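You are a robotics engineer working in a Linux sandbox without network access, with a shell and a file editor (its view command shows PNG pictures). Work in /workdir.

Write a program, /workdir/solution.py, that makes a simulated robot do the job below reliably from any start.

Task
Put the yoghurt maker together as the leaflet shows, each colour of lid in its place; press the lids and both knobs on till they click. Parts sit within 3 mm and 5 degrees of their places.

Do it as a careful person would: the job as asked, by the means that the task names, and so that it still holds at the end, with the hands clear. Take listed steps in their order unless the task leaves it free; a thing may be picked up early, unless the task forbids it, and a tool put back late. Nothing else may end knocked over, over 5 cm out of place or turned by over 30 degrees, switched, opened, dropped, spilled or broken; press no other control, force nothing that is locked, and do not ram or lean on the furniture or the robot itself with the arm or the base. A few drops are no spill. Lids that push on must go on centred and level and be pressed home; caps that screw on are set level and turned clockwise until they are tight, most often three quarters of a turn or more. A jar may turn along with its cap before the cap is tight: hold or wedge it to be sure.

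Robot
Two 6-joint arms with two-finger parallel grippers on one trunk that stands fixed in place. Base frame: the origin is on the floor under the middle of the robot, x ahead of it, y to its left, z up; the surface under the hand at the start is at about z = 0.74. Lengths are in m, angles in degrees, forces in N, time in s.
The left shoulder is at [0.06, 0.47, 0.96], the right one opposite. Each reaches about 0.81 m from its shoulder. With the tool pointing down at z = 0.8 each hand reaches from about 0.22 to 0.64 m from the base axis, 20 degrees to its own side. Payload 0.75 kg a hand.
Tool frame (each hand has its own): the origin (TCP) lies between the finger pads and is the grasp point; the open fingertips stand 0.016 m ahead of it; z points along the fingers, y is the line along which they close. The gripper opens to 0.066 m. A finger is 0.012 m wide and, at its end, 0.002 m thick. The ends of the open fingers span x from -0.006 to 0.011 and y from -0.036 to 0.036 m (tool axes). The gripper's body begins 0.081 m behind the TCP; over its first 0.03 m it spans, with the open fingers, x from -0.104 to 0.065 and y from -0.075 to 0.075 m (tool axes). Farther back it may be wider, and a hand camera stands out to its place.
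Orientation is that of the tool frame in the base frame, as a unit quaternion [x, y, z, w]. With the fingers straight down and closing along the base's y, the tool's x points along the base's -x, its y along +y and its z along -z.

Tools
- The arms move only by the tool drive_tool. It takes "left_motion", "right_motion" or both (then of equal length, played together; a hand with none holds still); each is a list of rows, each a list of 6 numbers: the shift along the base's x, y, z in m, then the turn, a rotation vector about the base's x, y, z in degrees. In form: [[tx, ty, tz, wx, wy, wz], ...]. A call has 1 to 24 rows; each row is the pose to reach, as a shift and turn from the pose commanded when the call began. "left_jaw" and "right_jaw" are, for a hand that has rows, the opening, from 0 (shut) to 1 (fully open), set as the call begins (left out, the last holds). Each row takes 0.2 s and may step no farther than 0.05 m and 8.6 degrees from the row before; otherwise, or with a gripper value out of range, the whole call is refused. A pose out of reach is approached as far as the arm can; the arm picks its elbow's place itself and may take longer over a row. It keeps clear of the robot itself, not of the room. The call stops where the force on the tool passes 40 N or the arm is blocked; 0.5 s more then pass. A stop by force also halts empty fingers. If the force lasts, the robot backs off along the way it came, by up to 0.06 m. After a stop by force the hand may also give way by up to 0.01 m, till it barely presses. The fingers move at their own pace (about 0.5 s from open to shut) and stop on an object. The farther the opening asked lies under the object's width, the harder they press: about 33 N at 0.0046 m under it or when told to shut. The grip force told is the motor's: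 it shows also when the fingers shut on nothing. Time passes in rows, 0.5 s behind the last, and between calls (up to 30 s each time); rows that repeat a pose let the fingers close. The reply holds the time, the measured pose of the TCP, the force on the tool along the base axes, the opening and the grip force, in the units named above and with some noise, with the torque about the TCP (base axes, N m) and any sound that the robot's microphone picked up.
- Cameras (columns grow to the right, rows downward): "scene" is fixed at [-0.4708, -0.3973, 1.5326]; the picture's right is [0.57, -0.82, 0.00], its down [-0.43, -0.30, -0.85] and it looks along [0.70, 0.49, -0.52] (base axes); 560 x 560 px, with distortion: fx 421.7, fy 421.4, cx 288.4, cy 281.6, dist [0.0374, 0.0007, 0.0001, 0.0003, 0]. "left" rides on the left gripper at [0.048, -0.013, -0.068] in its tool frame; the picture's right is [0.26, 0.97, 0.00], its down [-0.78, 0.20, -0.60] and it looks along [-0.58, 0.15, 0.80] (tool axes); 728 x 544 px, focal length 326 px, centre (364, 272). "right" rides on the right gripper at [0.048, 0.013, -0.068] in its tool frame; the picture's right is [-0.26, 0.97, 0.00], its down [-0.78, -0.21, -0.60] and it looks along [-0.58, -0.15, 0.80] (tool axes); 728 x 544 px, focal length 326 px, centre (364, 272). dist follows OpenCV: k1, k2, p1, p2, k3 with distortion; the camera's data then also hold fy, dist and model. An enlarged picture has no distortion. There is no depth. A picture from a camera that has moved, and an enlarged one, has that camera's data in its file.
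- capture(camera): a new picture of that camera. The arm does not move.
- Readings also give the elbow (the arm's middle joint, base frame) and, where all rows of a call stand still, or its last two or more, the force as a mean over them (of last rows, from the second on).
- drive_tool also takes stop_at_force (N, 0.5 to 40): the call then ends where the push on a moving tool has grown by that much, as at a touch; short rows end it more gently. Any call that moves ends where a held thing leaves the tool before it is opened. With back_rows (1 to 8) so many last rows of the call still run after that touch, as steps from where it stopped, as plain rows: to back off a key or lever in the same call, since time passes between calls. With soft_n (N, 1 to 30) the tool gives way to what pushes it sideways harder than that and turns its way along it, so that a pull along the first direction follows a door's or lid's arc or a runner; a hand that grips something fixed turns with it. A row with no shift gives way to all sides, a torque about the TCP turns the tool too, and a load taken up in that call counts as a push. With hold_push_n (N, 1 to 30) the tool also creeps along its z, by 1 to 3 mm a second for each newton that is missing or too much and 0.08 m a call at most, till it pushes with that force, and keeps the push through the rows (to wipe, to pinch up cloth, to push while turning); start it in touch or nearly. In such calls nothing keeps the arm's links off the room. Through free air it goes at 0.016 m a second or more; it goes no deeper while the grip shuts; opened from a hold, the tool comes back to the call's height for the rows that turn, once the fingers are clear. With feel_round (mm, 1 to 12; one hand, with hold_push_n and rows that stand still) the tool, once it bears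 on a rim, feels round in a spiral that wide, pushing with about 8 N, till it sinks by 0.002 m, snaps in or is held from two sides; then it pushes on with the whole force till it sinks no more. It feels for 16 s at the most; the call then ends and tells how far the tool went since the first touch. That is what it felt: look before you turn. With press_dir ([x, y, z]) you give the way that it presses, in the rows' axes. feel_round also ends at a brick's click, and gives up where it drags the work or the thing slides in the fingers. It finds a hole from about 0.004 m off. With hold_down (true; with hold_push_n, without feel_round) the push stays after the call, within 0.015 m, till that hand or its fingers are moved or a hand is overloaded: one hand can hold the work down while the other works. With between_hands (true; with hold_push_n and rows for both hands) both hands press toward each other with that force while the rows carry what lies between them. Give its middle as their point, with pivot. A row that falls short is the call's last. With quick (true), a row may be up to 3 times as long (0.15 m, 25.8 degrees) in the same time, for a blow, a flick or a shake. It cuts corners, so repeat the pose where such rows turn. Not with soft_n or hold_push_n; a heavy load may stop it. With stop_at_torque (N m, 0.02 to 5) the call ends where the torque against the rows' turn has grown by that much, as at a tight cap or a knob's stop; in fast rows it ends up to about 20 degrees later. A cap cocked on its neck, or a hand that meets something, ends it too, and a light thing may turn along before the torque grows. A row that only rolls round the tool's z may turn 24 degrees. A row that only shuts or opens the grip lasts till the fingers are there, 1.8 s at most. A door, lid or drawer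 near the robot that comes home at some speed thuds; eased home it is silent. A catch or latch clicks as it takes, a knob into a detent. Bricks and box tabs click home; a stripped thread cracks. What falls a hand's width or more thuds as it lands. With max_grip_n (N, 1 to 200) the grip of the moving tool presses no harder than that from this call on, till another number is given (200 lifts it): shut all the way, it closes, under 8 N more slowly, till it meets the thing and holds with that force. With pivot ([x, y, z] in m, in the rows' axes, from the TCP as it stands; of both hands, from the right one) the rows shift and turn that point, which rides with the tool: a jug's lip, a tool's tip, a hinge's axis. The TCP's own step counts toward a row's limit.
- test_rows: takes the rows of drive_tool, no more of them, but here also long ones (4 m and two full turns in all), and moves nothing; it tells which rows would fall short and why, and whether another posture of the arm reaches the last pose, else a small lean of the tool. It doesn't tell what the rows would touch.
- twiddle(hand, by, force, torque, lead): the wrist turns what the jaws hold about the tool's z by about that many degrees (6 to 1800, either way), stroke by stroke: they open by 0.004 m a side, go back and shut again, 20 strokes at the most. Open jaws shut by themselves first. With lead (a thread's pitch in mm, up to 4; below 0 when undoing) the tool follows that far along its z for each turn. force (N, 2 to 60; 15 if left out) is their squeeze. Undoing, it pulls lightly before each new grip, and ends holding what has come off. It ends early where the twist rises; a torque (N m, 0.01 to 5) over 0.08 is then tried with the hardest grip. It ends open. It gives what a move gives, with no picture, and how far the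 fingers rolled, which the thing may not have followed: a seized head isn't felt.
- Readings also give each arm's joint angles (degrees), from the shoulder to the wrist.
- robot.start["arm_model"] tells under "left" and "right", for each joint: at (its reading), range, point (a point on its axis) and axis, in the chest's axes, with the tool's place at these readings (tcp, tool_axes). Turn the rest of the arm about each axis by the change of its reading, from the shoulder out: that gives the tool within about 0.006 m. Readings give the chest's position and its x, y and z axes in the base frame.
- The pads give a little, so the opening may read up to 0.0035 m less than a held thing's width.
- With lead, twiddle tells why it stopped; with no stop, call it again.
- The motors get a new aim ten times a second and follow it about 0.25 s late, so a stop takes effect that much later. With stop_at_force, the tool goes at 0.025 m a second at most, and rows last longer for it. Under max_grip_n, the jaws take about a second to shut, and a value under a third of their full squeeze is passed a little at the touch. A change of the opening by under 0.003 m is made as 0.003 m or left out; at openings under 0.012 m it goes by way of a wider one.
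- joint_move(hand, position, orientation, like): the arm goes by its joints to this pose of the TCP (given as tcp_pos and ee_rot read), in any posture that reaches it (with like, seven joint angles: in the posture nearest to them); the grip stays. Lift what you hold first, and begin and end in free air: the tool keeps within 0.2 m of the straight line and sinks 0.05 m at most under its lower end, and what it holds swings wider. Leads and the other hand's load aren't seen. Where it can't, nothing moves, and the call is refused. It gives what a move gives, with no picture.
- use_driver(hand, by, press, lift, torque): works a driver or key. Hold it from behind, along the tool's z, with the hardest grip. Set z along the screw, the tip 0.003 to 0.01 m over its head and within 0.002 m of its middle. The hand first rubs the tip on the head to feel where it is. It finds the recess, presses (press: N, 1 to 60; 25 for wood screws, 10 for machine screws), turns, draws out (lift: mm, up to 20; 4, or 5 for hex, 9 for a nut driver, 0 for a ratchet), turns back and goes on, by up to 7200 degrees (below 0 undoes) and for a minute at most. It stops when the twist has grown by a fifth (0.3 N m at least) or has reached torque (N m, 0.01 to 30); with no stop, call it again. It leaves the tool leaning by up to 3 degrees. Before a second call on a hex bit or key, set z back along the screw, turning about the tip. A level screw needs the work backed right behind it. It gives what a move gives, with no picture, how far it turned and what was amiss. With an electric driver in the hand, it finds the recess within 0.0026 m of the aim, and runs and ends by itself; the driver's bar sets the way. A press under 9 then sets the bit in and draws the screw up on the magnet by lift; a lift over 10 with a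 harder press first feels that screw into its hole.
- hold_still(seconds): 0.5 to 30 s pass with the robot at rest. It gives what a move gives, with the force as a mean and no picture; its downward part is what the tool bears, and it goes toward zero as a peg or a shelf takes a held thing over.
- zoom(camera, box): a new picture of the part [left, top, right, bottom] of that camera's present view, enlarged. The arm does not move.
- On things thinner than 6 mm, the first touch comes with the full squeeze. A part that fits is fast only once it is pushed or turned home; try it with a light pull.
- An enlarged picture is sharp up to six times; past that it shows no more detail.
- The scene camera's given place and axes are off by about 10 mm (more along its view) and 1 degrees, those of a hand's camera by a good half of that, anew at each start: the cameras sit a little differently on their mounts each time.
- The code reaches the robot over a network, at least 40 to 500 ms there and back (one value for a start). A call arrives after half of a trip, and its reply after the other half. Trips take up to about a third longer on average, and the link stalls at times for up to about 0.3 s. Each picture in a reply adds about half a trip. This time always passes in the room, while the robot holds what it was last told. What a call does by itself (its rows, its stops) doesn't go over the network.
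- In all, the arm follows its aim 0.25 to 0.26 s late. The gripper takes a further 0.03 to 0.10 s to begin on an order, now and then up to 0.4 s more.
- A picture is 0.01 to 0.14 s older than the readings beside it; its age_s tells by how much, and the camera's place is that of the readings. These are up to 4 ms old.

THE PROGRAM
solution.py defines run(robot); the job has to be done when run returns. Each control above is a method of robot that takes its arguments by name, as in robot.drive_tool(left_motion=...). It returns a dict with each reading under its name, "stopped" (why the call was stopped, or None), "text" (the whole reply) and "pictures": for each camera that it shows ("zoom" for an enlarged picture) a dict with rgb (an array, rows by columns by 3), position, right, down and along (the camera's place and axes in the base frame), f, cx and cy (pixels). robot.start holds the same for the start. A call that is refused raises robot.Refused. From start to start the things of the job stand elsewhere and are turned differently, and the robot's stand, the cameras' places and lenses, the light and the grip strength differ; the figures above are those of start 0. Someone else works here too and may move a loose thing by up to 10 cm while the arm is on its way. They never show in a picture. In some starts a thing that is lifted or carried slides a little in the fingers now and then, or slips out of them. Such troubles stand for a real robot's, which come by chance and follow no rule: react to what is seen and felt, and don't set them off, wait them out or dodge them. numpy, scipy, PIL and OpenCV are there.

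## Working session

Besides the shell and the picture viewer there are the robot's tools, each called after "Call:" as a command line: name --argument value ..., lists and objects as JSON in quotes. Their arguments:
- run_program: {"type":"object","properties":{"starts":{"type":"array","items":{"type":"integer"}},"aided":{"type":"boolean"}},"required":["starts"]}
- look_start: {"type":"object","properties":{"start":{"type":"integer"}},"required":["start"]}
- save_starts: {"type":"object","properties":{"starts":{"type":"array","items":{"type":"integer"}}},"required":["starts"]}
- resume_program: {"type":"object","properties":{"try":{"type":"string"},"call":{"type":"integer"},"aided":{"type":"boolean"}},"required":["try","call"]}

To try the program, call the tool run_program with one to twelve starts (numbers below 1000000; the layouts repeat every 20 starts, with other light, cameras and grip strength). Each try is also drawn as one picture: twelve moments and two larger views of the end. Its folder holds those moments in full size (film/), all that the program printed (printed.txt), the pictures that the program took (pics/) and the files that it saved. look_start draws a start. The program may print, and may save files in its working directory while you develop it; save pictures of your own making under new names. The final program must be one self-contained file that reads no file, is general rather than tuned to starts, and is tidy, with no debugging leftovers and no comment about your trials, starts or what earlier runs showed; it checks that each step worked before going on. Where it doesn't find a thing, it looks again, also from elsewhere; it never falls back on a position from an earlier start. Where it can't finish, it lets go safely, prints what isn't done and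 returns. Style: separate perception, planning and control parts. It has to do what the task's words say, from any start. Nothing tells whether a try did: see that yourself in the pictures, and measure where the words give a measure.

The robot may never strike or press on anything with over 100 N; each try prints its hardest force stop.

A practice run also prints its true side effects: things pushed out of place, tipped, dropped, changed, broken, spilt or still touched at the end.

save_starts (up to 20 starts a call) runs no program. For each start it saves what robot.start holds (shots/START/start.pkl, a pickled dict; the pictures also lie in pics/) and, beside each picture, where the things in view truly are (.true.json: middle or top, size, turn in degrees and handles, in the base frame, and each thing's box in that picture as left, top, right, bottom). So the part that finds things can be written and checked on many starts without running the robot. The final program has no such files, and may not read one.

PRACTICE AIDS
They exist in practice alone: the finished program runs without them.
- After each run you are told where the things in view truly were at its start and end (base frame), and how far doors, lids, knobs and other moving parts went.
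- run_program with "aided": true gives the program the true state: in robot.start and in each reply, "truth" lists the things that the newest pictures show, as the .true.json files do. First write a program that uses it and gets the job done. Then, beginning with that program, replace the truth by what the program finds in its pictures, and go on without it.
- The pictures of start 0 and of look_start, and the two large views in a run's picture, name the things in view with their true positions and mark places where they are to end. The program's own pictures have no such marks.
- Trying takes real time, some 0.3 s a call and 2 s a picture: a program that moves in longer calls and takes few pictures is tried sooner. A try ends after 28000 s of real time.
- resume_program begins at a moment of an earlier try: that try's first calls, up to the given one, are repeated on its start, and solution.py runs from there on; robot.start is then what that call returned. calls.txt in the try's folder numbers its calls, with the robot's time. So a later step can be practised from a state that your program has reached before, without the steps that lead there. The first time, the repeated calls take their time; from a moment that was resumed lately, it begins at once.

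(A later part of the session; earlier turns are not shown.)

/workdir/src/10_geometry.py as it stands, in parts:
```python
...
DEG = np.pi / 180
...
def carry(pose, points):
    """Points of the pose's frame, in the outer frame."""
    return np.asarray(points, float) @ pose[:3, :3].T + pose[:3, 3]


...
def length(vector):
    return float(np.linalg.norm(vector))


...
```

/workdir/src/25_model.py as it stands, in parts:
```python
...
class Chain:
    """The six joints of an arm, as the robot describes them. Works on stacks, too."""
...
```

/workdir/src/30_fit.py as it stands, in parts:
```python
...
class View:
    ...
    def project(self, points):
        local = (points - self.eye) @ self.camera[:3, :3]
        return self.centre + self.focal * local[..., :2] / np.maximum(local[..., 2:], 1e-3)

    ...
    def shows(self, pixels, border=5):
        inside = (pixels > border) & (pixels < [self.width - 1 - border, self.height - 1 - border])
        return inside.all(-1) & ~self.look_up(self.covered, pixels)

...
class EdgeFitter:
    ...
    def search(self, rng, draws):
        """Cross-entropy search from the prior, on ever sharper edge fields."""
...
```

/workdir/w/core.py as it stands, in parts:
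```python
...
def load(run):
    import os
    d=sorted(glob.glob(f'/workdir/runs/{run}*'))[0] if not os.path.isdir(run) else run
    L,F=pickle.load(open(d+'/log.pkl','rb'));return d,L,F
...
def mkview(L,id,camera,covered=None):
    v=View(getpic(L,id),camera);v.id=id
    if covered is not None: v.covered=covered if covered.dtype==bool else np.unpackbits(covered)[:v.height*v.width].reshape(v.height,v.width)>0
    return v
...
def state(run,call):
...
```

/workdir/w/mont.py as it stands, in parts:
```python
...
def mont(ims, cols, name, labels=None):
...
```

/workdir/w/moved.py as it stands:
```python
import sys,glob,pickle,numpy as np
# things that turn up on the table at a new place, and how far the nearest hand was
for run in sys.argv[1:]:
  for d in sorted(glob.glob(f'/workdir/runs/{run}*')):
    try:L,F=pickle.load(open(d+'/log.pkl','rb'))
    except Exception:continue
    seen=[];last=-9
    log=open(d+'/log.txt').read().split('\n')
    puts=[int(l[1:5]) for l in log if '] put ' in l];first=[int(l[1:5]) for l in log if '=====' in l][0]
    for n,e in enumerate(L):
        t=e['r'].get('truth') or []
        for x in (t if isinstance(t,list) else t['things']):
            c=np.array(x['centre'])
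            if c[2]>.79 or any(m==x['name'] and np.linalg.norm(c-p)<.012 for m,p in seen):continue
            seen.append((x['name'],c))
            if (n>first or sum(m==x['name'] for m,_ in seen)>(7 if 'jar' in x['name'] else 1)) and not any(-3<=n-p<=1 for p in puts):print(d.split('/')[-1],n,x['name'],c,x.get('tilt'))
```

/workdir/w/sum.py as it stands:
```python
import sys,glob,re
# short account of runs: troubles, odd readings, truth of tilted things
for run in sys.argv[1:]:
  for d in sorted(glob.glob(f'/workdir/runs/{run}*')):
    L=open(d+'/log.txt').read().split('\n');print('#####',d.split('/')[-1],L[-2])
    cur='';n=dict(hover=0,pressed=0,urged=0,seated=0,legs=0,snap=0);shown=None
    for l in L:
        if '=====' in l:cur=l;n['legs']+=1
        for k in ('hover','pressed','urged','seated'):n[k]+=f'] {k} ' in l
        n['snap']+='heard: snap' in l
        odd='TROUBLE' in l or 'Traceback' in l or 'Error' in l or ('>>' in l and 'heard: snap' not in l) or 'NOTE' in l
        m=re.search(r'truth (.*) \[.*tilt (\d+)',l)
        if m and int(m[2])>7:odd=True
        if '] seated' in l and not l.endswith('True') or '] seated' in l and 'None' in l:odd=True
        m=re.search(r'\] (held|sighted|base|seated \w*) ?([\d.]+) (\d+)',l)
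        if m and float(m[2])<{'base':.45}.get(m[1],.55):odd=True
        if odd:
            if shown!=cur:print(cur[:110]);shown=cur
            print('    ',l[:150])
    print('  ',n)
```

Call:
run_program --starts '[1,5,6,7,8,9,11,12]' --aided true

```text
start 1: the program ran to its end; ended at 1039 s after 593 calls; force stops 0; side effects: none; picture: runs/018_start1/film.png
truly, at the start (base frame, m): yoghurt maker middle [0.398, 0.078, 0.768], turned -83.0 degrees; stoneware jar middle [0.49, -0.24, 0.777], turned 180.0 degrees; stoneware jar middle [0.49, -0.31, 0.777], turned 180.0 degrees; stoneware jar middle [0.42, -0.24, 0.777], turned 180.0 degrees; stoneware jar middle [0.42, -0.31, 0.777], turned 180.0 degrees; stoneware jar middle [0.49, -0.17, 0.777], turned 180.0 degrees; stoneware jar middle [0.42, -0.17, 0.777], turned 180.0 degrees; stoneware jar middle [0.502, -0.095, 0.777], turned 75.0 degrees; yoghurt maker dome middle [0.361, 0.359, 0.775], turned 24.0 degrees; jar lid middle [0.35, -0.24, 0.752], turned 180.0 degrees; jar lid middle [0.28, -0.17, 0.752], turned 180.0 degrees; jar lid middle [0.35, -0.31, 0.752], turned 180.0 degrees; jar lid middle [0.28, -0.24, 0.752], turned 180.0 degrees; jar lid middle [0.35, -0.1, 0.752], turned 180.0 degrees; jar lid middle [0.35, -0.17, 0.752], turned 180.0 degrees; jar lid middle [0.28, -0.31, 0.752], turned 180.0 degrees
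truly, at the end (base frame, m): yoghurt maker middle [0.397, 0.077, 0.768], turned -82.0 degrees; stoneware jar middle [0.409, 0.144, 0.801], turned -137.0 degrees; stoneware jar middle [0.358, 0.104, 0.801], turned -140.0 degrees; stoneware jar middle [0.418, 0.08, 0.801], turned -132.0 degrees; stoneware jar middle [0.368, 0.04, 0.801], turned -174.0 degrees; stoneware jar middle [0.469, 0.121, 0.801], turned -128.0 degrees; stoneware jar middle [0.479, 0.055, 0.801], turned -138.0 degrees; stoneware jar middle [0.427, 0.015, 0.801], turned 89.0 degrees; yoghurt maker dome middle [0.418, 0.079, 0.823], turned -3.0 degrees; jar lid middle [0.418, 0.08, 0.828], turned -162.0 degrees; jar lid middle [0.409, 0.144, 0.828], turned -137.0 degrees; jar lid middle [0.479, 0.055, 0.828], turned -170.0 degrees; jar lid middle [0.358, 0.104, 0.828], turned -171.0 degrees; jar lid middle [0.427, 0.015, 0.828], turned 174.0 degrees; jar lid middle [0.469, 0.121, 0.828], turned -123.0 degrees; jar lid middle [0.368, 0.04, 0.828], turned -179.0 degrees
Looking again: the lid has gone from its place.
The yoghurt maker is put together.

start 5: the program ran to its end; ended at 1124 s after 630 calls; force stops 0; side effects: none; picture: runs/018_start5/film.png
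truly, at the start (base frame, m): yoghurt maker middle [0.493, 0.017, 0.768], turned -78.0 degrees; stoneware jar middle [0.59, -0.34, 0.777], turned 180.0 degrees; stoneware jar middle [0.59, -0.41, 0.777], turned 180.0 degrees; stoneware jar middle [0.52, -0.34, 0.777], turned 180.0 degrees; stoneware jar middle [0.52, -0.41, 0.777], turned 180.0 degrees; stoneware jar middle [0.59, -0.27, 0.777], turned 180.0 degrees; stoneware jar middle [0.52, -0.27, 0.777], turned 180.0 degrees; stoneware jar middle [0.59, -0.2, 0.777], turned 180.0 degrees; yoghurt maker dome middle [0.481, 0.318, 0.775], turned -73.0 degrees; jar lid middle [0.45, -0.34, 0.752], turned 180.0 degrees; jar lid middle [0.38, -0.27, 0.752], turned 180.0 degrees; jar lid middle [0.45, -0.41, 0.752], turned 180.0 degrees; jar lid middle [0.38, -0.34, 0.752], turned 180.0 degrees; jar lid middle [0.45, -0.2, 0.752], turned 180.0 degrees; jar lid middle [0.45, -0.27, 0.752], turned 180.0 degrees; jar lid middle [0.38, -0.41, 0.752], turned 180.0 degrees
truly, at the end (base frame, m): yoghurt maker middle [0.491, 0.015, 0.768], turned -79.0 degrees; stoneware jar middle [0.5, 0.084, 0.801], turned -131.0 degrees; stoneware jar middle [0.525, -0.045, 0.801], turned -143.0 degrees; stoneware jar middle [0.514, 0.019, 0.801], turned -165.0 degrees; stoneware jar middle [0.574, -0.002, 0.801], turned -153.0 degrees; stoneware jar middle [0.451, 0.04, 0.801], turned -133.0 degrees; stoneware jar middle [0.561, 0.063, 0.801], turned -135.0 degrees; stoneware jar middle [0.464, -0.024, 0.801], turned 176.0 degrees; yoghurt maker dome middle [0.514, 0.018, 0.823], turned -97.0 degrees; jar lid middle [0.514, 0.019, 0.828], turned -176.0 degrees; jar lid middle [0.525, -0.045, 0.828], turned -170.0 degrees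; jar lid middle [0.464, -0.024, 0.828], turned -154.0 degrees; jar lid middle [0.561, 0.063, 0.828], turned -102.0 degrees; jar lid middle [0.5, 0.084, 0.828], turned -130.0 degrees; jar lid middle [0.451, 0.04, 0.828], turned -153.0 degrees; jar lid middle [0.574, -0.002, 0.828], turned -136.0 degrees
Looking again: the jar has slipped from the fingers.
Looking again: the jar has slipped from the fingers.
Looking again: the jar has gone from its place.
Looking again: the dome has slipped from the fingers.
The yoghurt maker is put together.

start 6: the program ran to its end; ended at 862 s after 500 calls; force stops 0; side effects: none; picture: runs/018_start6/film.png
truly, at the start (base frame, m): yoghurt maker middle [0.471, 0.02, 0.768], turned -88.0 degrees; stoneware jar middle [0.54, -0.29, 0.777], turned 180.0 degrees; stoneware jar middle [0.54, -0.36, 0.777], turned 180.0 degrees; stoneware jar middle [0.47, -0.29, 0.777], turned 180.0 degrees; stoneware jar middle [0.47, -0.36, 0.777], turned 180.0 degrees; stoneware jar middle [0.54, -0.22, 0.777], turned 180.0 degrees; stoneware jar middle [0.47, -0.22, 0.777], turned 180.0 degrees; stoneware jar middle [0.544, -0.139, 0.777], turned -144.0 degrees; yoghurt maker dome middle [0.422, 0.26, 0.775], turned 86.0 degrees; jar lid middle [0.4, -0.29, 0.752], turned 180.0 degrees; jar lid middle [0.33, -0.22, 0.752], turned 180.0 degrees; jar lid middle [0.4, -0.36, 0.752], turned 180.0 degrees; jar lid middle [0.33, -0.29, 0.752], turned 180.0 degrees; jar lid middle [0.4, -0.15, 0.752], turned 180.0 degrees; jar lid middle [0.4, -0.22, 0.752], turned 180.0 degrees; jar lid middle [0.33, -0.36, 0.752], turned 180.0 degrees
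truly, at the end (base frame, m): yoghurt maker middle [0.471, 0.02, 0.768], turned -88.0 degrees; stoneware jar middle [0.49, 0.086, 0.801], turned -132.0 degrees; stoneware jar middle [0.435, 0.052, 0.801], turned -141.0 degrees; stoneware jar middle [0.492, 0.021, 0.801], turned -168.0 degrees; stoneware jar middle [0.551, -0.009, 0.801], turned -152.0 degrees; stoneware jar middle [0.437, -0.014, 0.801], turned 168.0 degrees; stoneware jar middle [0.548, 0.056, 0.801], turned -145.0 degrees; stoneware jar middle [0.495, -0.045, 0.801], turned -136.0 degrees; yoghurt maker dome middle [0.492, 0.02, 0.823], turned 69.0 degrees; jar lid middle [0.492, 0.021, 0.828], turned -169.0 degrees; jar lid middle [0.49, 0.086, 0.828], turned -131.0 degrees; jar lid middle [0.551, -0.009, 0.828], turned -180.0 degrees; jar lid middle [0.435, 0.052, 0.828], turned -162.0 degrees; jar lid middle [0.495, -0.045, 0.828], turned 179.0 degrees; jar lid middle [0.548, 0.056, 0.828], turned -158.0 degrees; jar lid middle [0.437, -0.014, 0.828], turned -157.0 degrees
The yoghurt maker is put together.

start 7: the program ran to its end; ended at 1082 s after 614 calls; force stops 0; side effects: none; picture: runs/018_start7/film.png
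truly, at the start (base frame, m): yoghurt maker middle [0.423, 0.123, 0.768], turned -91.0 degrees; stoneware jar middle [0.54, -0.19, 0.777], turned -180.0 degrees; stoneware jar middle [0.54, -0.26, 0.777], turned -180.0 degrees; stoneware jar middle [0.47, -0.19, 0.777], turned -180.0 degrees; stoneware jar middle [0.47, -0.26, 0.777], turned -180.0 degrees; stoneware jar middle [0.54, -0.12, 0.777], turned -180.0 degrees; stoneware jar middle [0.47, -0.12, 0.777], turned -180.0 degrees; stoneware jar middle [0.633, -0.277, 0.771], turned 15.0 degrees; yoghurt maker dome middle [0.481, 0.39, 0.775], turned -88.0 degrees; jar lid middle [0.4, -0.19, 0.752], turned -180.0 degrees; jar lid middle [0.33, -0.12, 0.752], turned 180.0 degrees; jar lid middle [0.4, -0.26, 0.752], turned -180.0 degrees; jar lid middle [0.33, -0.19, 0.752], turned 180.0 degrees; jar lid middle [0.4, -0.05, 0.752], turned -180.0 degrees; jar lid middle [0.4, -0.12, 0.752], turned -180.0 degrees; jar lid middle [0.33, -0.26, 0.752], turned -180.0 degrees
truly, at the end (base frame, m): yoghurt maker middle [0.423, 0.123, 0.768], turned -91.0 degrees; stoneware jar middle [0.446, 0.189, 0.801], turned -151.0 degrees; stoneware jar middle [0.388, 0.091, 0.801], turned -156.0 degrees; stoneware jar middle [0.501, 0.155, 0.801], turned -147.0 degrees; stoneware jar middle [0.444, 0.123, 0.801], turned -118.0 degrees; stoneware jar middle [0.5, 0.09, 0.801], turned -145.0 degrees; stoneware jar middle [0.443, 0.058, 0.801], turned 50.0 degrees; yoghurt maker dome middle [0.445, 0.123, 0.823], turned -120.0 degrees; jar lid middle [0.444, 0.123, 0.828], turned -130.0 degrees; jar lid middle [0.446, 0.189, 0.828], turned -150.0 degrees; jar lid middle [0.388, 0.091, 0.828], turned -164.0 degrees;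 jar lid middle [0.389, 0.156, 0.828], turned -150.0 degrees; jar lid middle [0.443, 0.058, 0.828], turned -146.0 degrees; jar lid middle [0.501, 0.155, 0.828], turned -141.0 degrees; jar lid middle [0.5, 0.09, 0.828], turned -167.0 degrees; dome knob middle [0.445, 0.123, 0.86], turned -148.0 degrees
The yoghurt maker is put together.

start 8: the program ran to its end; ended at 841 s after 542 calls; force stops 0; side effects: none; picture: runs/018_start8/film.png
truly, at the start (base frame, m): yoghurt maker middle [0.416, 0.067, 0.768], turned -94.0 degrees; stoneware jar middle [0.49, -0.24, 0.777], turned 180.0 degrees; stoneware jar middle [0.49, -0.31, 0.777], turned 180.0 degrees; stoneware jar middle [0.42, -0.24, 0.777], turned 180.0 degrees; stoneware jar middle [0.42, -0.31, 0.777], turned 180.0 degrees; stoneware jar middle [0.49, -0.17, 0.777], turned 180.0 degrees; stoneware jar middle [0.42, -0.17, 0.777], turned 180.0 degrees; stoneware jar middle [0.49, -0.1, 0.777], turned 180.0 degrees; yoghurt maker dome middle [0.401, 0.321, 0.775], turned -92.0 degrees; jar lid middle [0.35, -0.24, 0.752], turned 180.0 degrees; jar lid middle [0.28, -0.17, 0.752], turned 180.0 degrees; jar lid middle [0.35, -0.31, 0.752], turned 180.0 degrees; jar lid middle [0.28, -0.24, 0.752], turned 180.0 degrees; jar lid middle [0.35, -0.1, 0.752], turned 180.0 degrees; jar lid middle [0.35, -0.17, 0.752], turned 180.0 degrees; jar lid middle [0.28, -0.31, 0.752], turned 180.0 degrees
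truly, at the end (base frame, m): yoghurt maker middle [0.329, 0.073, 0.768], turned -90.0 degrees; stoneware jar middle [0.35, 0.138, 0.801], turned -145.0 degrees; stoneware jar middle [0.294, 0.105, 0.801], turned -142.0 degrees; stoneware jar middle [0.406, 0.105, 0.801], turned -131.0 degrees; stoneware jar middle [0.407, 0.041, 0.801], turned -162.0 degrees; stoneware jar middle [0.295, 0.04, 0.801], turned 162.0 degrees; stoneware jar middle [0.351, 0.008, 0.801], turned -160.0 degrees; stoneware jar middle [0.35, 0.073, 0.801], turned 177.0 degrees; yoghurt maker dome middle [0.35, 0.071, 0.823], turned -123.0 degrees; jar lid middle [0.35, 0.073, 0.828], turned -169.0 degrees; jar lid middle [0.35, 0.138, 0.828], turned -153.0 degrees; jar lid middle [0.407, 0.041, 0.828], turned -153.0 degrees; jar lid middle [0.294, 0.105, 0.828], turned -146.0 degrees; jar lid middle [0.351, 0.008, 0.828], turned -167.0 degrees; jar lid middle [0.406, 0.105, 0.828], turned -156.0 degrees; jar lid middle [0.295, 0.04, 0.828], turned -138.0 degrees
Looking again: the base is not in its place.
The yoghurt maker is put together.

start 9: the program ran to its end; ended at 1180 s after 649 calls; force stops 0; side effects: none; picture: runs/018_start9/film.png
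truly, at the start (base frame, m): yoghurt maker middle [0.524, 0.101, 0.768], turned -89.0 degrees; stoneware jar middle [0.59, -0.24, 0.777], turned 180.0 degrees; stoneware jar middle [0.59, -0.31, 0.777], turned 180.0 degrees; stoneware jar middle [0.52, -0.24, 0.777], turned 180.0 degrees; stoneware jar middle [0.52, -0.31, 0.777], turned 180.0 degrees; stoneware jar middle [0.59, -0.17, 0.777], turned 180.0 degrees; stoneware jar middle [0.52, -0.17, 0.777], turned 180.0 degrees; stoneware jar middle [0.721, -0.205, 0.771], turned 121.0 degrees; yoghurt maker dome middle [0.533, 0.336, 0.775], turned -91.0 degrees; jar lid middle [0.45, -0.24, 0.752], turned 180.0 degrees; jar lid middle [0.38, -0.17, 0.752], turned 180.0 degrees; jar lid middle [0.45, -0.31, 0.752], turned 180.0 degrees; jar lid middle [0.38, -0.24, 0.752], turned 180.0 degrees; jar lid middle [0.45, -0.1, 0.752], turned 180.0 degrees; jar lid middle [0.45, -0.17, 0.752], turned 180.0 degrees; jar lid middle [0.38, -0.31, 0.752], turned 180.0 degrees
truly, at the end (base frame, m): yoghurt maker middle [0.523, 0.101, 0.768], turned -89.0 degrees; stoneware jar middle [0.545, 0.102, 0.801], turned -140.0 degrees; stoneware jar middle [0.489, 0.068, 0.801], turned -102.0 degrees; stoneware jar middle [0.546, 0.036, 0.801], turned -134.0 degrees; stoneware jar middle [0.6, 0.134, 0.801], turned -117.0 degrees; stoneware jar middle [0.543, 0.167, 0.801], turned -139.0 degrees; stoneware jar middle [0.602, 0.07, 0.801], turned -145.0 degrees; stoneware jar middle [0.488, 0.133, 0.801], turned -178.0 degrees; yoghurt maker dome middle [0.544, 0.102, 0.823], turned -112.0 degrees; jar lid middle [0.545, 0.102, 0.828], turned -139.0 degrees; jar lid middle [0.543, 0.167, 0.828], turned -140.0 degrees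; jar lid middle [0.489, 0.068, 0.828], turned -119.0 degrees; jar lid middle [0.488, 0.133, 0.828], turned -141.0 degrees; jar lid middle [0.546, 0.036, 0.828], turned -167.0 degrees; jar lid middle [0.6, 0.134, 0.828], turned -139.0 degrees; jar lid middle [0.602, 0.07, 0.828], turned -135.0 degrees
The yoghurt maker is put together.

start 11: the program ran to its end; ended at 1055 s after 633 calls; force stops 0; side effects: none; picture: runs/018_start11/film.png
truly, at the start (base frame, m): yoghurt maker middle [0.461, 0.075, 0.768], turned -91.0 degrees; stoneware jar middle [0.54, -0.24, 0.777], turned 180.0 degrees; stoneware jar middle [0.54, -0.31, 0.777], turned 180.0 degrees; stoneware jar middle [0.47, -0.24, 0.777], turned 180.0 degrees; stoneware jar middle [0.47, -0.31, 0.777], turned 180.0 degrees; stoneware jar middle [0.54, -0.17, 0.777], turned 180.0 degrees; stoneware jar middle [0.47, -0.17, 0.777], turned 180.0 degrees; stoneware jar middle [0.54, -0.1, 0.777], turned 180.0 degrees; yoghurt maker dome middle [0.463, 0.328, 0.775], turned -83.0 degrees; jar lid middle [0.4, -0.24, 0.752], turned 180.0 degrees; jar lid middle [0.33, -0.17, 0.752], turned 180.0 degrees; jar lid middle [0.4, -0.31, 0.752], turned 180.0 degrees; jar lid middle [0.33, -0.24, 0.752], turned 180.0 degrees; jar lid middle [0.4, -0.1, 0.752], turned 180.0 degrees; jar lid middle [0.4, -0.17, 0.752], turned 180.0 degrees; jar lid middle [0.33, -0.31, 0.752], turned 180.0 degrees
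truly, at the end (base frame, m): yoghurt maker middle [0.461, 0.075, 0.768], turned -91.0 degrees; stoneware jar middle [0.485, 0.139, 0.801], turned -151.0 degrees; stoneware jar middle [0.427, 0.108, 0.801], turned -108.0 degrees; stoneware jar middle [0.539, 0.107, 0.801], turned -139.0 degrees; stoneware jar middle [0.481, 0.009, 0.801], turned -164.0 degrees; stoneware jar middle [0.482, 0.075, 0.801], turned -135.0 degrees; stoneware jar middle [0.538, 0.042, 0.801], turned -140.0 degrees; stoneware jar middle [0.426, 0.043, 0.801], turned 171.0 degrees; yoghurt maker dome middle [0.482, 0.076, 0.823], turned -105.0 degrees; jar lid middle [0.482, 0.075, 0.828], turned -113.0 degrees; jar lid middle [0.485, 0.139, 0.828], turned -149.0 degrees; jar lid middle [0.426, 0.043, 0.828], turned -163.0 degrees; jar lid middle [0.427, 0.108, 0.828], turned -133.0 degrees; jar lid middle [0.481, 0.009, 0.828], turned -179.0 degrees; jar lid middle [0.539, 0.107, 0.828], turned -117.0 degrees; jar lid middle [0.538, 0.042, 0.828], turned -134.0 degrees
Looking again: the dome has slipped from the fingers.
The yoghurt maker is put together.

start 12: the program ran to its end; ended at 1147 s after 673 calls; force stops 0; side effects: none; picture: runs/018_start12/film.png
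truly, at the start (base frame, m): yoghurt maker middle [0.458, 0.084, 0.768], turned -87.0 degrees; stoneware jar middle [0.54, -0.24, 0.777], turned 180.0 degrees; stoneware jar middle [0.54, -0.31, 0.777], turned 180.0 degrees; stoneware jar middle [0.47, -0.24, 0.777], turned 180.0 degrees; stoneware jar middle [0.47, -0.31, 0.777], turned 180.0 degrees; stoneware jar middle [0.54, -0.17, 0.777], turned 180.0 degrees; stoneware jar middle [0.47, -0.17, 0.777], turned 180.0 degrees; stoneware jar middle [0.641, -0.216, 0.771], turned 123.0 degrees; yoghurt maker dome middle [0.48, 0.319, 0.775], turned -89.0 degrees; jar lid middle [0.4, -0.24, 0.752], turned 180.0 degrees; jar lid middle [0.33, -0.17, 0.752], turned 180.0 degrees; jar lid middle [0.4, -0.31, 0.752], turned 180.0 degrees; jar lid middle [0.33, -0.24, 0.752], turned 180.0 degrees; jar lid middle [0.4, -0.1, 0.752], turned 180.0 degrees; jar lid middle [0.4, -0.17, 0.752], turned 180.0 degrees; jar lid middle [0.33, -0.31, 0.752], turned 180.0 degrees
truly, at the end (base frame, m): yoghurt maker middle [0.458, 0.084, 0.768], turned -87.0 degrees; stoneware jar middle [0.422, 0.116, 0.801], turned -121.0 degrees; stoneware jar middle [0.425, 0.049, 0.801], turned 179.0 degrees; stoneware jar middle [0.534, 0.121, 0.801], turned -141.0 degrees; stoneware jar middle [0.479, 0.086, 0.801], turned -99.0 degrees; stoneware jar middle [0.476, 0.15, 0.801], turned -158.0 degrees; stoneware jar middle [0.537, 0.056, 0.801], turned -139.0 degrees; stoneware jar middle [0.483, 0.02, 0.801], turned 152.0 degrees; yoghurt maker dome middle [0.479, 0.086, 0.823], turned -112.0 degrees; jar lid middle [0.479, 0.086, 0.828], turned -115.0 degrees; jar lid middle [0.476, 0.15, 0.828], turned -126.0 degrees; jar lid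 middle [0.425, 0.049, 0.828], turned -164.0 degrees; jar lid middle [0.422, 0.116, 0.828], turned -114.0 degrees; jar lid middle [0.483, 0.02, 0.828], turned 169.0 degrees; jar lid middle [0.534, 0.121, 0.828], turned -155.0 degrees; jar lid middle [0.537, 0.056, 0.828], turned -145.0 degrees
Looking again: the jar has gone from its place.
The yoghurt maker is put together.
```

```bash
cd /workdir; python3 w/sum.py 018
```

```text
##### 018_start1 [ 593 1038.8] real 1144.71 cpu 126.64 MB 545
[ 337  620.7] ===== blue lid on jar 7 right tilt 28.00 from [ 349.82 -307.73  745.74] spot None
     [ 347  637.1]    >> drive_tool ["right hand out of reach, approached as far as the arm can: row 2 (row 2: the arm can't take that pose from this postu
[ 492  872.0] ===== yellow lid on jar 4 right tilt 24.00 from [ 278.77 -238.24  746.62] spot None
     [ 495  881.8] sighted 0.09 18 [-16.94   1.24   3.97] 750.59 white
     [ 497  884.7] TROUBLE the lid has gone from its place
   {'hover': 17, 'pressed': 19, 'urged': 3, 'seated': 17, 'legs': 24, 'snap': 9}
##### 018_start11 [ 633 1054.8] real 1091.89 cpu 90.74 MB 564
[  58  105.6] ===== timer knob left tilt 16.00 from [ 330.53 -105.47  744.63] spot None
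     [  80  148.6] seated snap 0.54 29 [ 0.21  0.04 -0.47] 0.51 black True
[ 413  699.8] ===== white lid on jar 1 right tilt 179.98 from [ 398.14 -245.65  746.  ] spot [ 0.33 -0.02  0.7
     [ 422  717.0] held 0.44 84 [ 0.    0.12 -1.15  0.06 -1.19  0.  ] 47.70
     [ 422  717.0] held 0.45 85 [ 0.02  0.12 -1.17  0.05 -1.17 -0.  ] 47.70
[ 513  868.6] ===== yellow lid on jar 4 left tilt 179.98 from [333.36 -20.52 740.23] spot None
     [ 535  902.8] seated snap 0.53 89 [-0.39  0.28  0.33] 1.28 yellow True
[ 537  905.9] ===== dome left tilt 8.00 from [468.15 322.01 739.85] spot None
     [ 543  916.4]    >> drive_tool ['stopped in row 6 (left hand): the held thing left the tool; the commanded pose is now the measured one']
     [ 544  917.5] TROUBLE the dome has slipped from the fingers
   {'hover': 18, 'pressed': 17, 'urged': 4, 'seated': 19, 'legs': 29, 'snap': 9}
##### 018_start12 [ 673 1147.1] real 1164.69 cpu 92.65 MB 560
[ 198  360.4] ===== jar 1 left tilt 8.00 from [348.44 -19.56 738.18] spot None
     [ 201  369.1] sighted 0.23 79 [ 9.35  7.67 -1.86] 736.32 terracotta
     [ 203  371.7] TROUBLE the jar has gone from its place
   {'hover': 17, 'pressed': 17, 'urged': 3, 'seated': 18, 'legs': 29, 'snap': 9}
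##### 018_start5 [ 630 1123.4] real 1139.79 cpu 110.93 MB 610
[ 108  207.4] ===== jar 2 right tilt 179.98 from [ 516.62 -274.51  745.29] spot [ 0.35 -0.09  0.74]
     [ 118  225.8]    >> drive_tool ['stopped in row 6 (right hand): the held thing left the tool; the commanded pose is now the measured one']
     [ 119  227.2] TROUBLE the jar has slipped from the fingers
[ 181  340.2] ===== jar 1 right tilt 28.00 from [ 516.2  -344.83  744.96] spot None
     [ 188  357.7]    >> drive_tool ['stopped in row 6 (right hand): the held thing left the tool; the commanded pose is now the measured one']
     [ 189  359.0] TROUBLE the jar has slipped from the fingers
[ 212  394.7] ===== jar 1 right tilt 28.00 from [ 515.66 -347.06  745.03] spot None
     [ 215  408.6] sighted 0.17 49 [-0.04  0.06  0.15] 745.18 None
     [ 217  411.1] TROUBLE the jar has gone from its place
[ 547  983.2] ===== dome left tilt 24.00 from [480.25 315.03 739.29] spot None
     [ 555  999.7]    >> drive_tool ['stopped in row 5 (left hand): the held thing left the tool; the commanded pose is now the measured one']
     [ 556 1000.9] TROUBLE the dome has slipped from the fingers
   {'hover': 17, 'pressed': 17, 'urged': 6, 'seated': 17, 'legs': 25, 'snap': 9}
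##### 018_start6 [ 500  861.7] real 926.50 cpu 77.72 MB 553
   {'hover': 18, 'pressed': 17, 'urged': 8, 'seated': 17, 'legs': 21, 'snap': 9}
##### 018_start7 [ 614 1082.0] real 1128.16 cpu 81.00 MB 569
[  58  112.9] ===== timer knob left tilt 4.00 from [325.47 -50.25 744.94] spot None
     [  80  157.1] seated snap 0.85 28 [-0.76  0.02 -0.31] 1.69 None True
[ 528  936.1] ===== yellow lid on jar 4 left tilt 4.00 from [332.61 -43.17 745.61] spot None
     [ 547  969.5] seated snap 0.54 112 [-0.18 -0.68  0.59] 1.11 yellow True
   {'hover': 18, 'pressed': 17, 'urged': 3, 'seated': 19, 'legs': 27, 'snap': 9}
##### 018_start8 [ 542  840.7] real 915.09 cpu 83.28 MB 547
[  58  101.1] ===== timer knob left tilt 12.00 from [ 282.72 -103.43  745.28] spot None
     [  71  129.5] base 0.18 137 [ 8.66  2.82  0.36  0.01 -0.07 -2.11]
     [  77  139.9] TROUBLE the base is not in its place
     [  79  142.9] base 0.15 192 [ 9.43  5.63  0.06  0.06 -0.1  -0.14]
[ 103  179.0] ===== timer knob right tilt 179.98 from [ 282.82 -105.22  745.03] spot None
     [ 121  214.7] seated snap 0.92 36 [-0.4   0.55 -0.14] 1.53 None True
   {'hover': 18, 'pressed': 17, 'urged': 5, 'seated': 18, 'legs': 21, 'snap': 9}
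##### 018_start9 [ 649 1179.4] real 1184.94 cpu 88.74 MB 546
[ 567 1032.2] ===== yellow lid on jar 4 left tilt 179.98 from [369.39   1.22 738.83] spot None
     [ 587 1069.2] seated snap 0.52 109 [-0.84 -0.25  0.16] 1.17 yellow True
   {'hover': 17, 'pressed': 17, 'urged': 5, 'seated': 18, 'legs': 31, 'snap': 9}
```

```bash
cd /workdir && python3 w/moved.py 018; cat > w/when.py <<'EOF'
import sys,glob,pickle,re,numpy as np
for run in sys.argv[1:]:
  for d in sorted(glob.glob(f'/workdir/runs/{run}*')):
    log=open(d+'/log.txt').read().split('\n');L=None
    for i,l in enumerate(log):
        if 'gone from' in l and 'knob' not in l:
            L=L or pickle.load(open(d+'/log.pkl','rb'))[0]
            h=[x for x in log[:i] if '=====' in x][-1];n=int(l[1:5]);xy=np.array(re.search(r'from \[(.*?)\]',h)[1].split()[:2],float)/1e3
            last=[k for k,e in enumerate(L[:n]) for x in ((lambda t:t if isinstance(t,list) else t['things'])(e['r'].get('truth') or [])) if np.linalg.norm(np.array(x['centre'][:2])-xy)<.01 and x['centre'][2]<.79]
            print(d[-12:],'leg began',h[1:5],'last seen there',last[-1:],'trouble',n)
EOF
python3 w/when.py 017_start3 018; grep -B4 -A4 'out of reach' runs/018_start1/log.txt | cut -c1-330; for d in runs/01[678]_*; do grep -A40 '===== dome' $d/log.txt | grep -E '] (seated|under)' | sed 's/^\[[^]]*\]//' | cut -c1-52 | tr '\n' '|'; echo; done
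```

```text
018_start1 347 jar lid [ 0.35  -0.308  0.775] 0
018_start1 494 jar lid [ 0.301 -0.31   0.752] 0
018_start11 543 yoghurt maker dome [0.446 0.317 0.775] 0
018_start11 559 dome knob [ 0.47  -0.1    0.759] 0
018_start12 200 stoneware jar [0.27  0.028 0.771] 0
018_start5 214 stoneware jar [ 0.504 -0.257  0.777] 0
018_start5 555 yoghurt maker dome [0.515 0.32  0.775] 0
018_start7 123 timer knob [0.321 0.125 0.779] 0
018_start7 590 dome knob [ 0.336 -0.044  0.759] 0
018_start8 59 yoghurt maker [0.331 0.08  0.768] 0
018_start9 629 dome knob [0.369 0.    0.753] 0
s/017_start3 leg began  513 last seen there [514] trouble 518
s/018_start1 leg began  492 last seen there [493] trouble 497
/018_start12 leg began  198 last seen there [199] trouble 203
s/018_start5 leg began  212 last seen there [213] trouble 217
[ 341  630.4] down [-2.38 -1.41  0.09]
[ 345  634.3] settled [-0.69 -0.54  0.8 ]
[ 346  635.9] gripped 47.90 32.90
[ 347  637.1]       truth jar lid [ 350. -308.  775.] tilt 0 yaw 180.00
[ 347  637.1]    >> drive_tool ["right hand out of reach, approached as far as the arm can: row 2 (row 2: the arm can't take that pose from this posture; short by 0.007 m and 0.0 degrees)"]
[ 349  640.8] held 0.89 124 [ 0.21  0.05 -0.37 -0.13  0.48  0.  ] 47.90
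[ 349  640.8] base 0.60 595 [-0.02 -0.44 -0.17  0.02 -0.09  0.01]
[ 349  640.8] under 0.00 0 [0. 0. 0.]
[ 351  644.7] hover [-2.18  2.23 12.92]
 seated False 0.87 248 [-0.21  0.72  0.12] 0.53| under 0.85 137 [-0.96  0.82 -0.19]| seated True 0.89 122 [ 0.42  1.35 -1.81] 0.22|

 seated  0.86 275 [ 0.31 -1.01  0.44] 0.41 clear Tru| under 0.94 152 [ 0.02 -0.87 -0.03]| seated snap 0.88 135 [ 0.77  0.21 -1.46] 0.44 green|
 seated  0.83 221 [ 1.   -2.21  0.2 ] 0.33 clear Tru| under 0.94 117 [ 0.55 -1.95  0.09]| seated snap 0.91 144 [ 0.06 -1.07 -1.05] 0.23 green|
 seated  0.86 244 [-0.63  2.11  0.21] 0.40 clear Tru| under 0.96 155 [-0.67  2.13  0.04]| seated snap 0.91 142 [-1.49  1.55 -0.9 ] 0.22 green|
 seated  0.88 236 [-1.49  0.52 -0.06] 0.46 clear Tru| under 0.94 172 [-1.69  0.44  0.23]| seated snap 0.95 139 [-0.69 -0.51 -1.18] 0.05 green|
 seated  0.81 220 [-0.16 -0.97 -0.11] 0.14 clear Tru| under 0.95 187 [ 0.01 -0.79  0.21]| seated snap 0.92 142 [ 0.54  0.5  -1.28] 0.12 green|
 seated  0.82 227 [ 0.09 -0.03 -0.13] 0.43 clear Tru| under 0.86 155 [-0.34  0.14  0.04]| seated snap 0.75 119 [-0.42  0.45 -1.59] 0.33 green|
 seated  0.86 243 [-0.04  0.17 -0.22] 0.30 clear Tru| under 0.89 143 [-0.16  0.04 -0.25]| seated snap 0.71 107 [ 0.16 -0.17 -1.5 ] 0.37 green|
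 seated  0.90 252 [ 0.5  -1.23 -0.08] 0.52 clear Tru| under 0.85 163 [-0.07 -0.92  0.06]| seated snap 0.94 132 [ 2.82  0.63 -1.44] 0.42 green|
 seated  0.93 241 [ 1.37 -0.86  0.23] 0.56 clear Tru| under 0.91 169 [ 1.36 -0.18  0.12]| seated snap 0.91 133 [-0.   -0.26 -0.82] 0.16 green|
 seated  0.91 261 [-0.29  0.93  0.04] 0.38 clear Tru| under 0.96 175 [-0.57  0.99  0.08]| seated snap 0.84 130 [ 0.34  0.03 -1.1 ] 0.20 green|
 seated  0.92 252 [-0.2  -1.25 -0.66] 0.09 clear Tru| under 0.99 185 [-0.27 -1.58 -0.13]| seated snap 0.86 137 [-0.16 -1.12 -0.94] 0.20 green|
 seated  0.91 236 [-0.99  0.25  0.15] 0.53 clear Tru| under 0.99 130 [-0.81  0.31 -0.03]| seated snap 0.83 131 [-0.58  0.08 -1.2 ] 0.06 green|
```

```bash
cd /workdir
cat > w/lf1.py <<'EOF'
from core import *
import sys
def first_state(run,d):return state(run,sorted(int(x.split('_')[-1][:-4]) for x in glob.glob(d+'/state_*'))[0])
out=[]
for run in sys.argv[1:]:
    d,L,F=load(run);W=first_state(run,d).world
    cams={}
    for f in F:
        if f['n']<=58:cams[f['id']]=(f['camera'],f['covered'] if f['covered'] is not None else cams.get(f['id'],(0,None))[1])
    c=carry(W.leaflet,[.0788,-.1515,0]);best=[]
    for i,(cam,m) in cams.items():
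        v=mkview(L,i,cam,m);u=v.project(c)
        if v.shows(u,40):best.append((length(v.eye-c),i,v))
    best.sort(key=lambda b:b[0]);print(run,[(round(b[0],2),b[1][0]) for b in best])
    g=np.stack(np.meshgrid(np.linspace(.14,.01,390),np.linspace(-.09,-.21,360),indexing='ij'),-1)
    P=carry(W.leaflet,np.dstack([g,0*g[...,0]]))
    for _,i,v in best[:4]:out.append(cv2.remap(v.rgb,v.project(P).astype(np.float32),None,cv2.INTER_CUBIC))
mont(out,4,'w/a.png')
EOF
rm -f w/a.png; python3 w/lf1.py 018_start7 018_start9
```

```text
018_start7 [(0.29, 12), (0.31, 33), (0.32, 14), (0.33, 10), (0.35, 52), (0.36, 31), (0.38, 4), (0.39, 41), (0.39, 18), (0.41, 8), (0.41, 6), (0.47, 54), (0.47, 39), (0.57, 49)]
018_start9 [(0.3, 35), (0.31, 27), (0.33, 43), (0.34, 12), (0.35, 10), (0.35, 14), (0.38, 21), (0.39, 29), (0.39, 41), (0.4, 18), (0.4, 16), (0.41, 6), (0.43, 52), (0.46, 4), (0.47, 47), (0.56, 54), (0.57, 49)]
```

View /workdir/w/a.png

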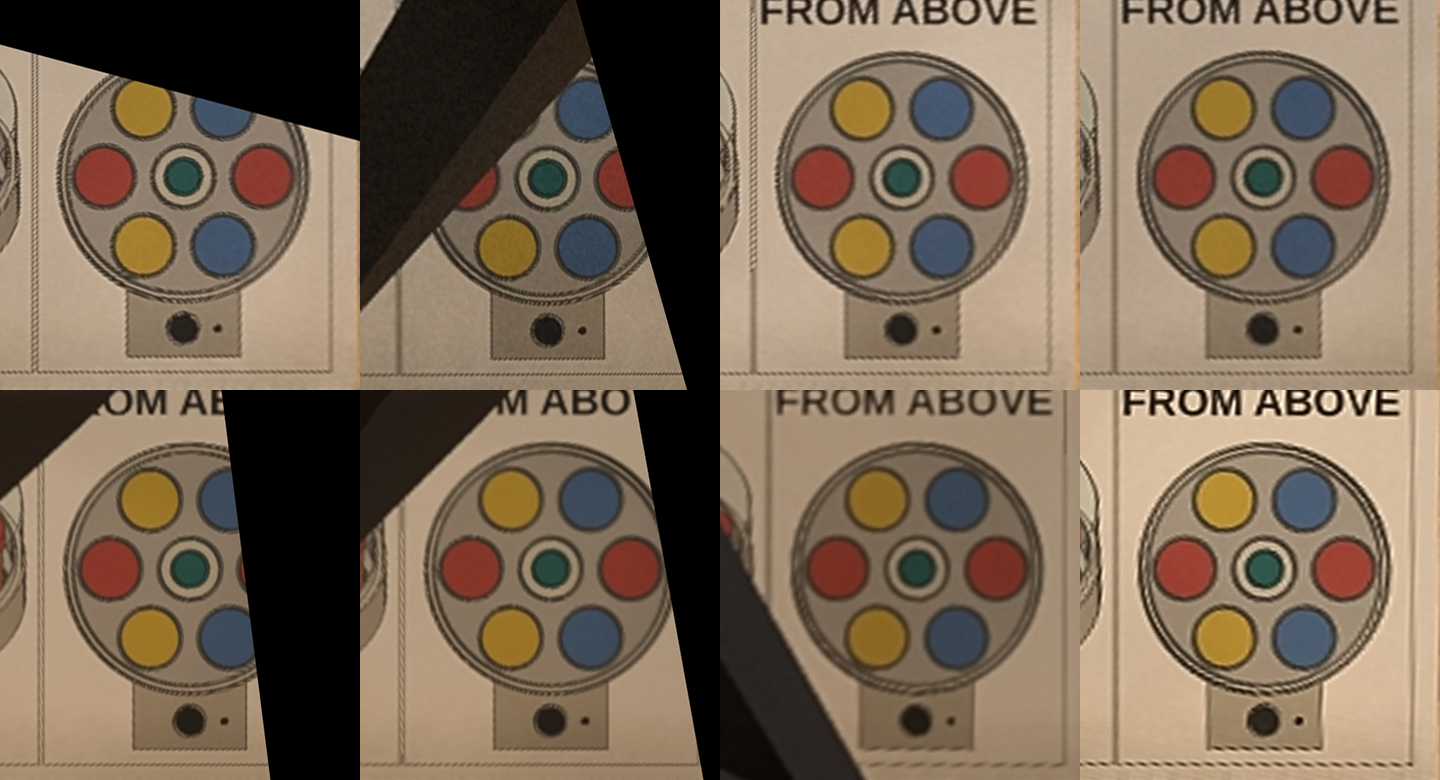

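```bash
cd /workdir && cat > w/oor.py <<'EOF'
from core import *
d,L,F=load('018_start1')
ch=Chain(L[0]['r'],'right');print(ch.limits.T/DEG)
for n in (345,346,347,348):
    r=L[n]['r'];print(n,r['t'],r['right_joint angles'],r['right_tcp_pos'],r['stopped']);print(np.array(L[n]['k']['right_motion'])[:6]*[1e3,1e3,1e3,1,1,1])
print(L[347]['r']['text'][:900])
import collections
for run in sorted(glob.glob('runs/01[678]*')):
    try:L,F=pickle.load(open(run+'/log.pkl','rb'))
    except: continue
    Q=np.array([e['r'][s+'_joint angles'] for e in L if e['name']=='drive_tool' for s in ('left','right')]);print(run,Q.min(0),Q.max(0))
EOF
python3 w/oor.py
```

```text
[[-175. -104.    2. -175. -105. -175.]
 [ 175.   70.  178.  175.  126.  175.]]
345 634.3 [29.2, 17.8, 0.0, 143.1, 0.9, -6.0, 0.5] [0.3495, -0.3088, 0.763] None
[[-0.05  0.41  0.19 -0.51  0.32  0.75]]
346 635.9 [29.2, 17.8, 0.0, 143.0, 1.1, -5.7, 0.4] [0.3491, -0.3083, 0.7629] None
[[0. 0. 0. 0. 0. 0.]]
347 637.1 [29.2, 12.6, 0.0, 143.0, -6.8, -0.9, 8.0] [0.3502, -0.3074, 0.7858] None
[[ -0.17   0.36  11.38   0.11  -0.24   0.07]
 [  0.66   4.47  32.83   1.08  -0.51   0.51]
 [ 10.81   5.45  64.55   1.42  -2.85  -0.06]
 [ 10.05   4.6   90.7    1.34  -2.89  -0.12]
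 [  9.17   4.34 110.78   1.3   -2.92  -0.09]
 [  8.9    4.09 118.8    1.29  -2.92  -0.11]]
348 640.8 [57.2, 38.7, 0.0, 65.2, -9.9, 52.4, 24.2] [0.4115, 0.0244, 0.9037] None
[[ -0.87   6.34   1.61   0.     0.47   0.36]
 [  5.87  26.05  10.94   1.18  -0.93   0.94]
 [  8.2   49.05  15.11   0.74  -0.26   1.59]
 [ 12.48  78.95  23.7    0.47   0.12   2.43]
 [ 18.55 114.01  37.11   0.46   0.11   3.4 ]
 [ 25.15 151.63  51.52   0.43   0.1    4.44]]
t: 637.1
left_tcp_pos: [0.3248, 0.4065, 0.9856]
left_ee_rot: [0.111, 0.994, -0.003, 0.02]
left_wrist_force: [1.7, -0.2, -0.4]
left_wrist_torque: [0.0, 0.03, 0.01]
left_opening: 0.0659
left_grip_force: 0.0
left_joint angles: [13.4, -15.8, 0.0, 121.2, 0.1, 72.4, 0.7]
left_elbow: [0.036, 0.4759, 1.2649]
right_tcp_pos: [0.3502, -0.3074, 0.7858]
right_ee_rot: [-0.237, 0.947, 0.058, 0.21]
right_wrist_force: [5.1, 0.6, -6.0]
right_wrist_torque: [0.05, -0.12, 0.04]
right_opening: 0.0479
right_grip_force: 32.9
right_joint angles: [29.2, 12.6, 0.0, 143.0, -6.8, -0.9, 8.0]
right_elbow: [0.1681, -0.4099, 1.24]
right hand out of reach, approached as far as the arm can: row 2 (row 2: the arm can't take that pose from this posture; short by 0.007 m and 0.0 degrees)
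right joints allow a turn about the tool's z of: [190.0, -260.0]
chest position: [0.0001, -0.0001, 0.9598]
chest axes: [[1.0, 0.0, 0.0], [0
runs/016_start0 [  12.   -17.4    0.    38.8 -149.3   -2.2 -169.1] [ 74.6  63.7   0.  155.6 140.   93.5 160.4]
runs/017_start10 [-55.6 -17.3   0.   38.9 -94.3  -9.8 -55.4] [ 61.6  63.8   0.  150.6  37.9  85.3 135.7]
runs/017_start2 [ 10.3 -17.    0.   39.1 -11.4  -8.4 -72. ] [ 66.6  58.2   0.  154.   60.6  92.5  47.1]
runs/017_start3 [   6.9  -21.6    0.    35.5  -13.   -11.8 -120.3] [ 70.   62.1   0.  150.6  77.5  94.5  47.2]
runs/017_start4 [   6.6  -18.     0.    37.5  -11.7    0.8 -169. ] [ 60.3  59.7   0.  150.  152.9  88.3  42.1]
runs/018_start1 [   6.   -19.7    0.    34.5  -13.7   -9.9 -151.4] [ 69.5  60.2   0.  153.1 137.4  91.5  50.6]
runs/018_start11 [ 11.3 -17.3   0.   39.  -14.5  12.1 -48.7] [ 64.9  62.3   0.  131.   19.4  94.8  50.7]
runs/018_start12 [ 11.  -17.6   0.   38.9 -15.4  11.9 -53. ] [ 67.7  60.2   0.  131.4  18.7  92.5  51.2]
runs/018_start5 [  -0.8  -17.7    0.    39.9 -127.1    6.  -114.6] [ 61.7  60.6   0.  154.1 104.2  88.1 165.2]
runs/018_start6 [  10.4  -17.1    0.    40.2  -17.7    2.6 -155.5] [ 70.   60.5   0.  145.5 143.3  94.   48.4]
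runs/018_start7 [ 10.8 -17.    0.   39.2 -14.8   3.3 -59.4] [ 65.8  61.9   0.  132.7  18.2  98.8  44.6]
runs/018_start8 [ 11.8 -16.9   0.   37.5 -16.4   1.  -54.8] [ 72.2  62.4   0.  141.6  15.   94.1  69.5]
runs/018_start9 [ 11.7 -17.4   0.   38.5 -24.2  -1.5 -55.7] [ 60.8  65.4   0.  122.6  25.3  94.1  42.1]
```

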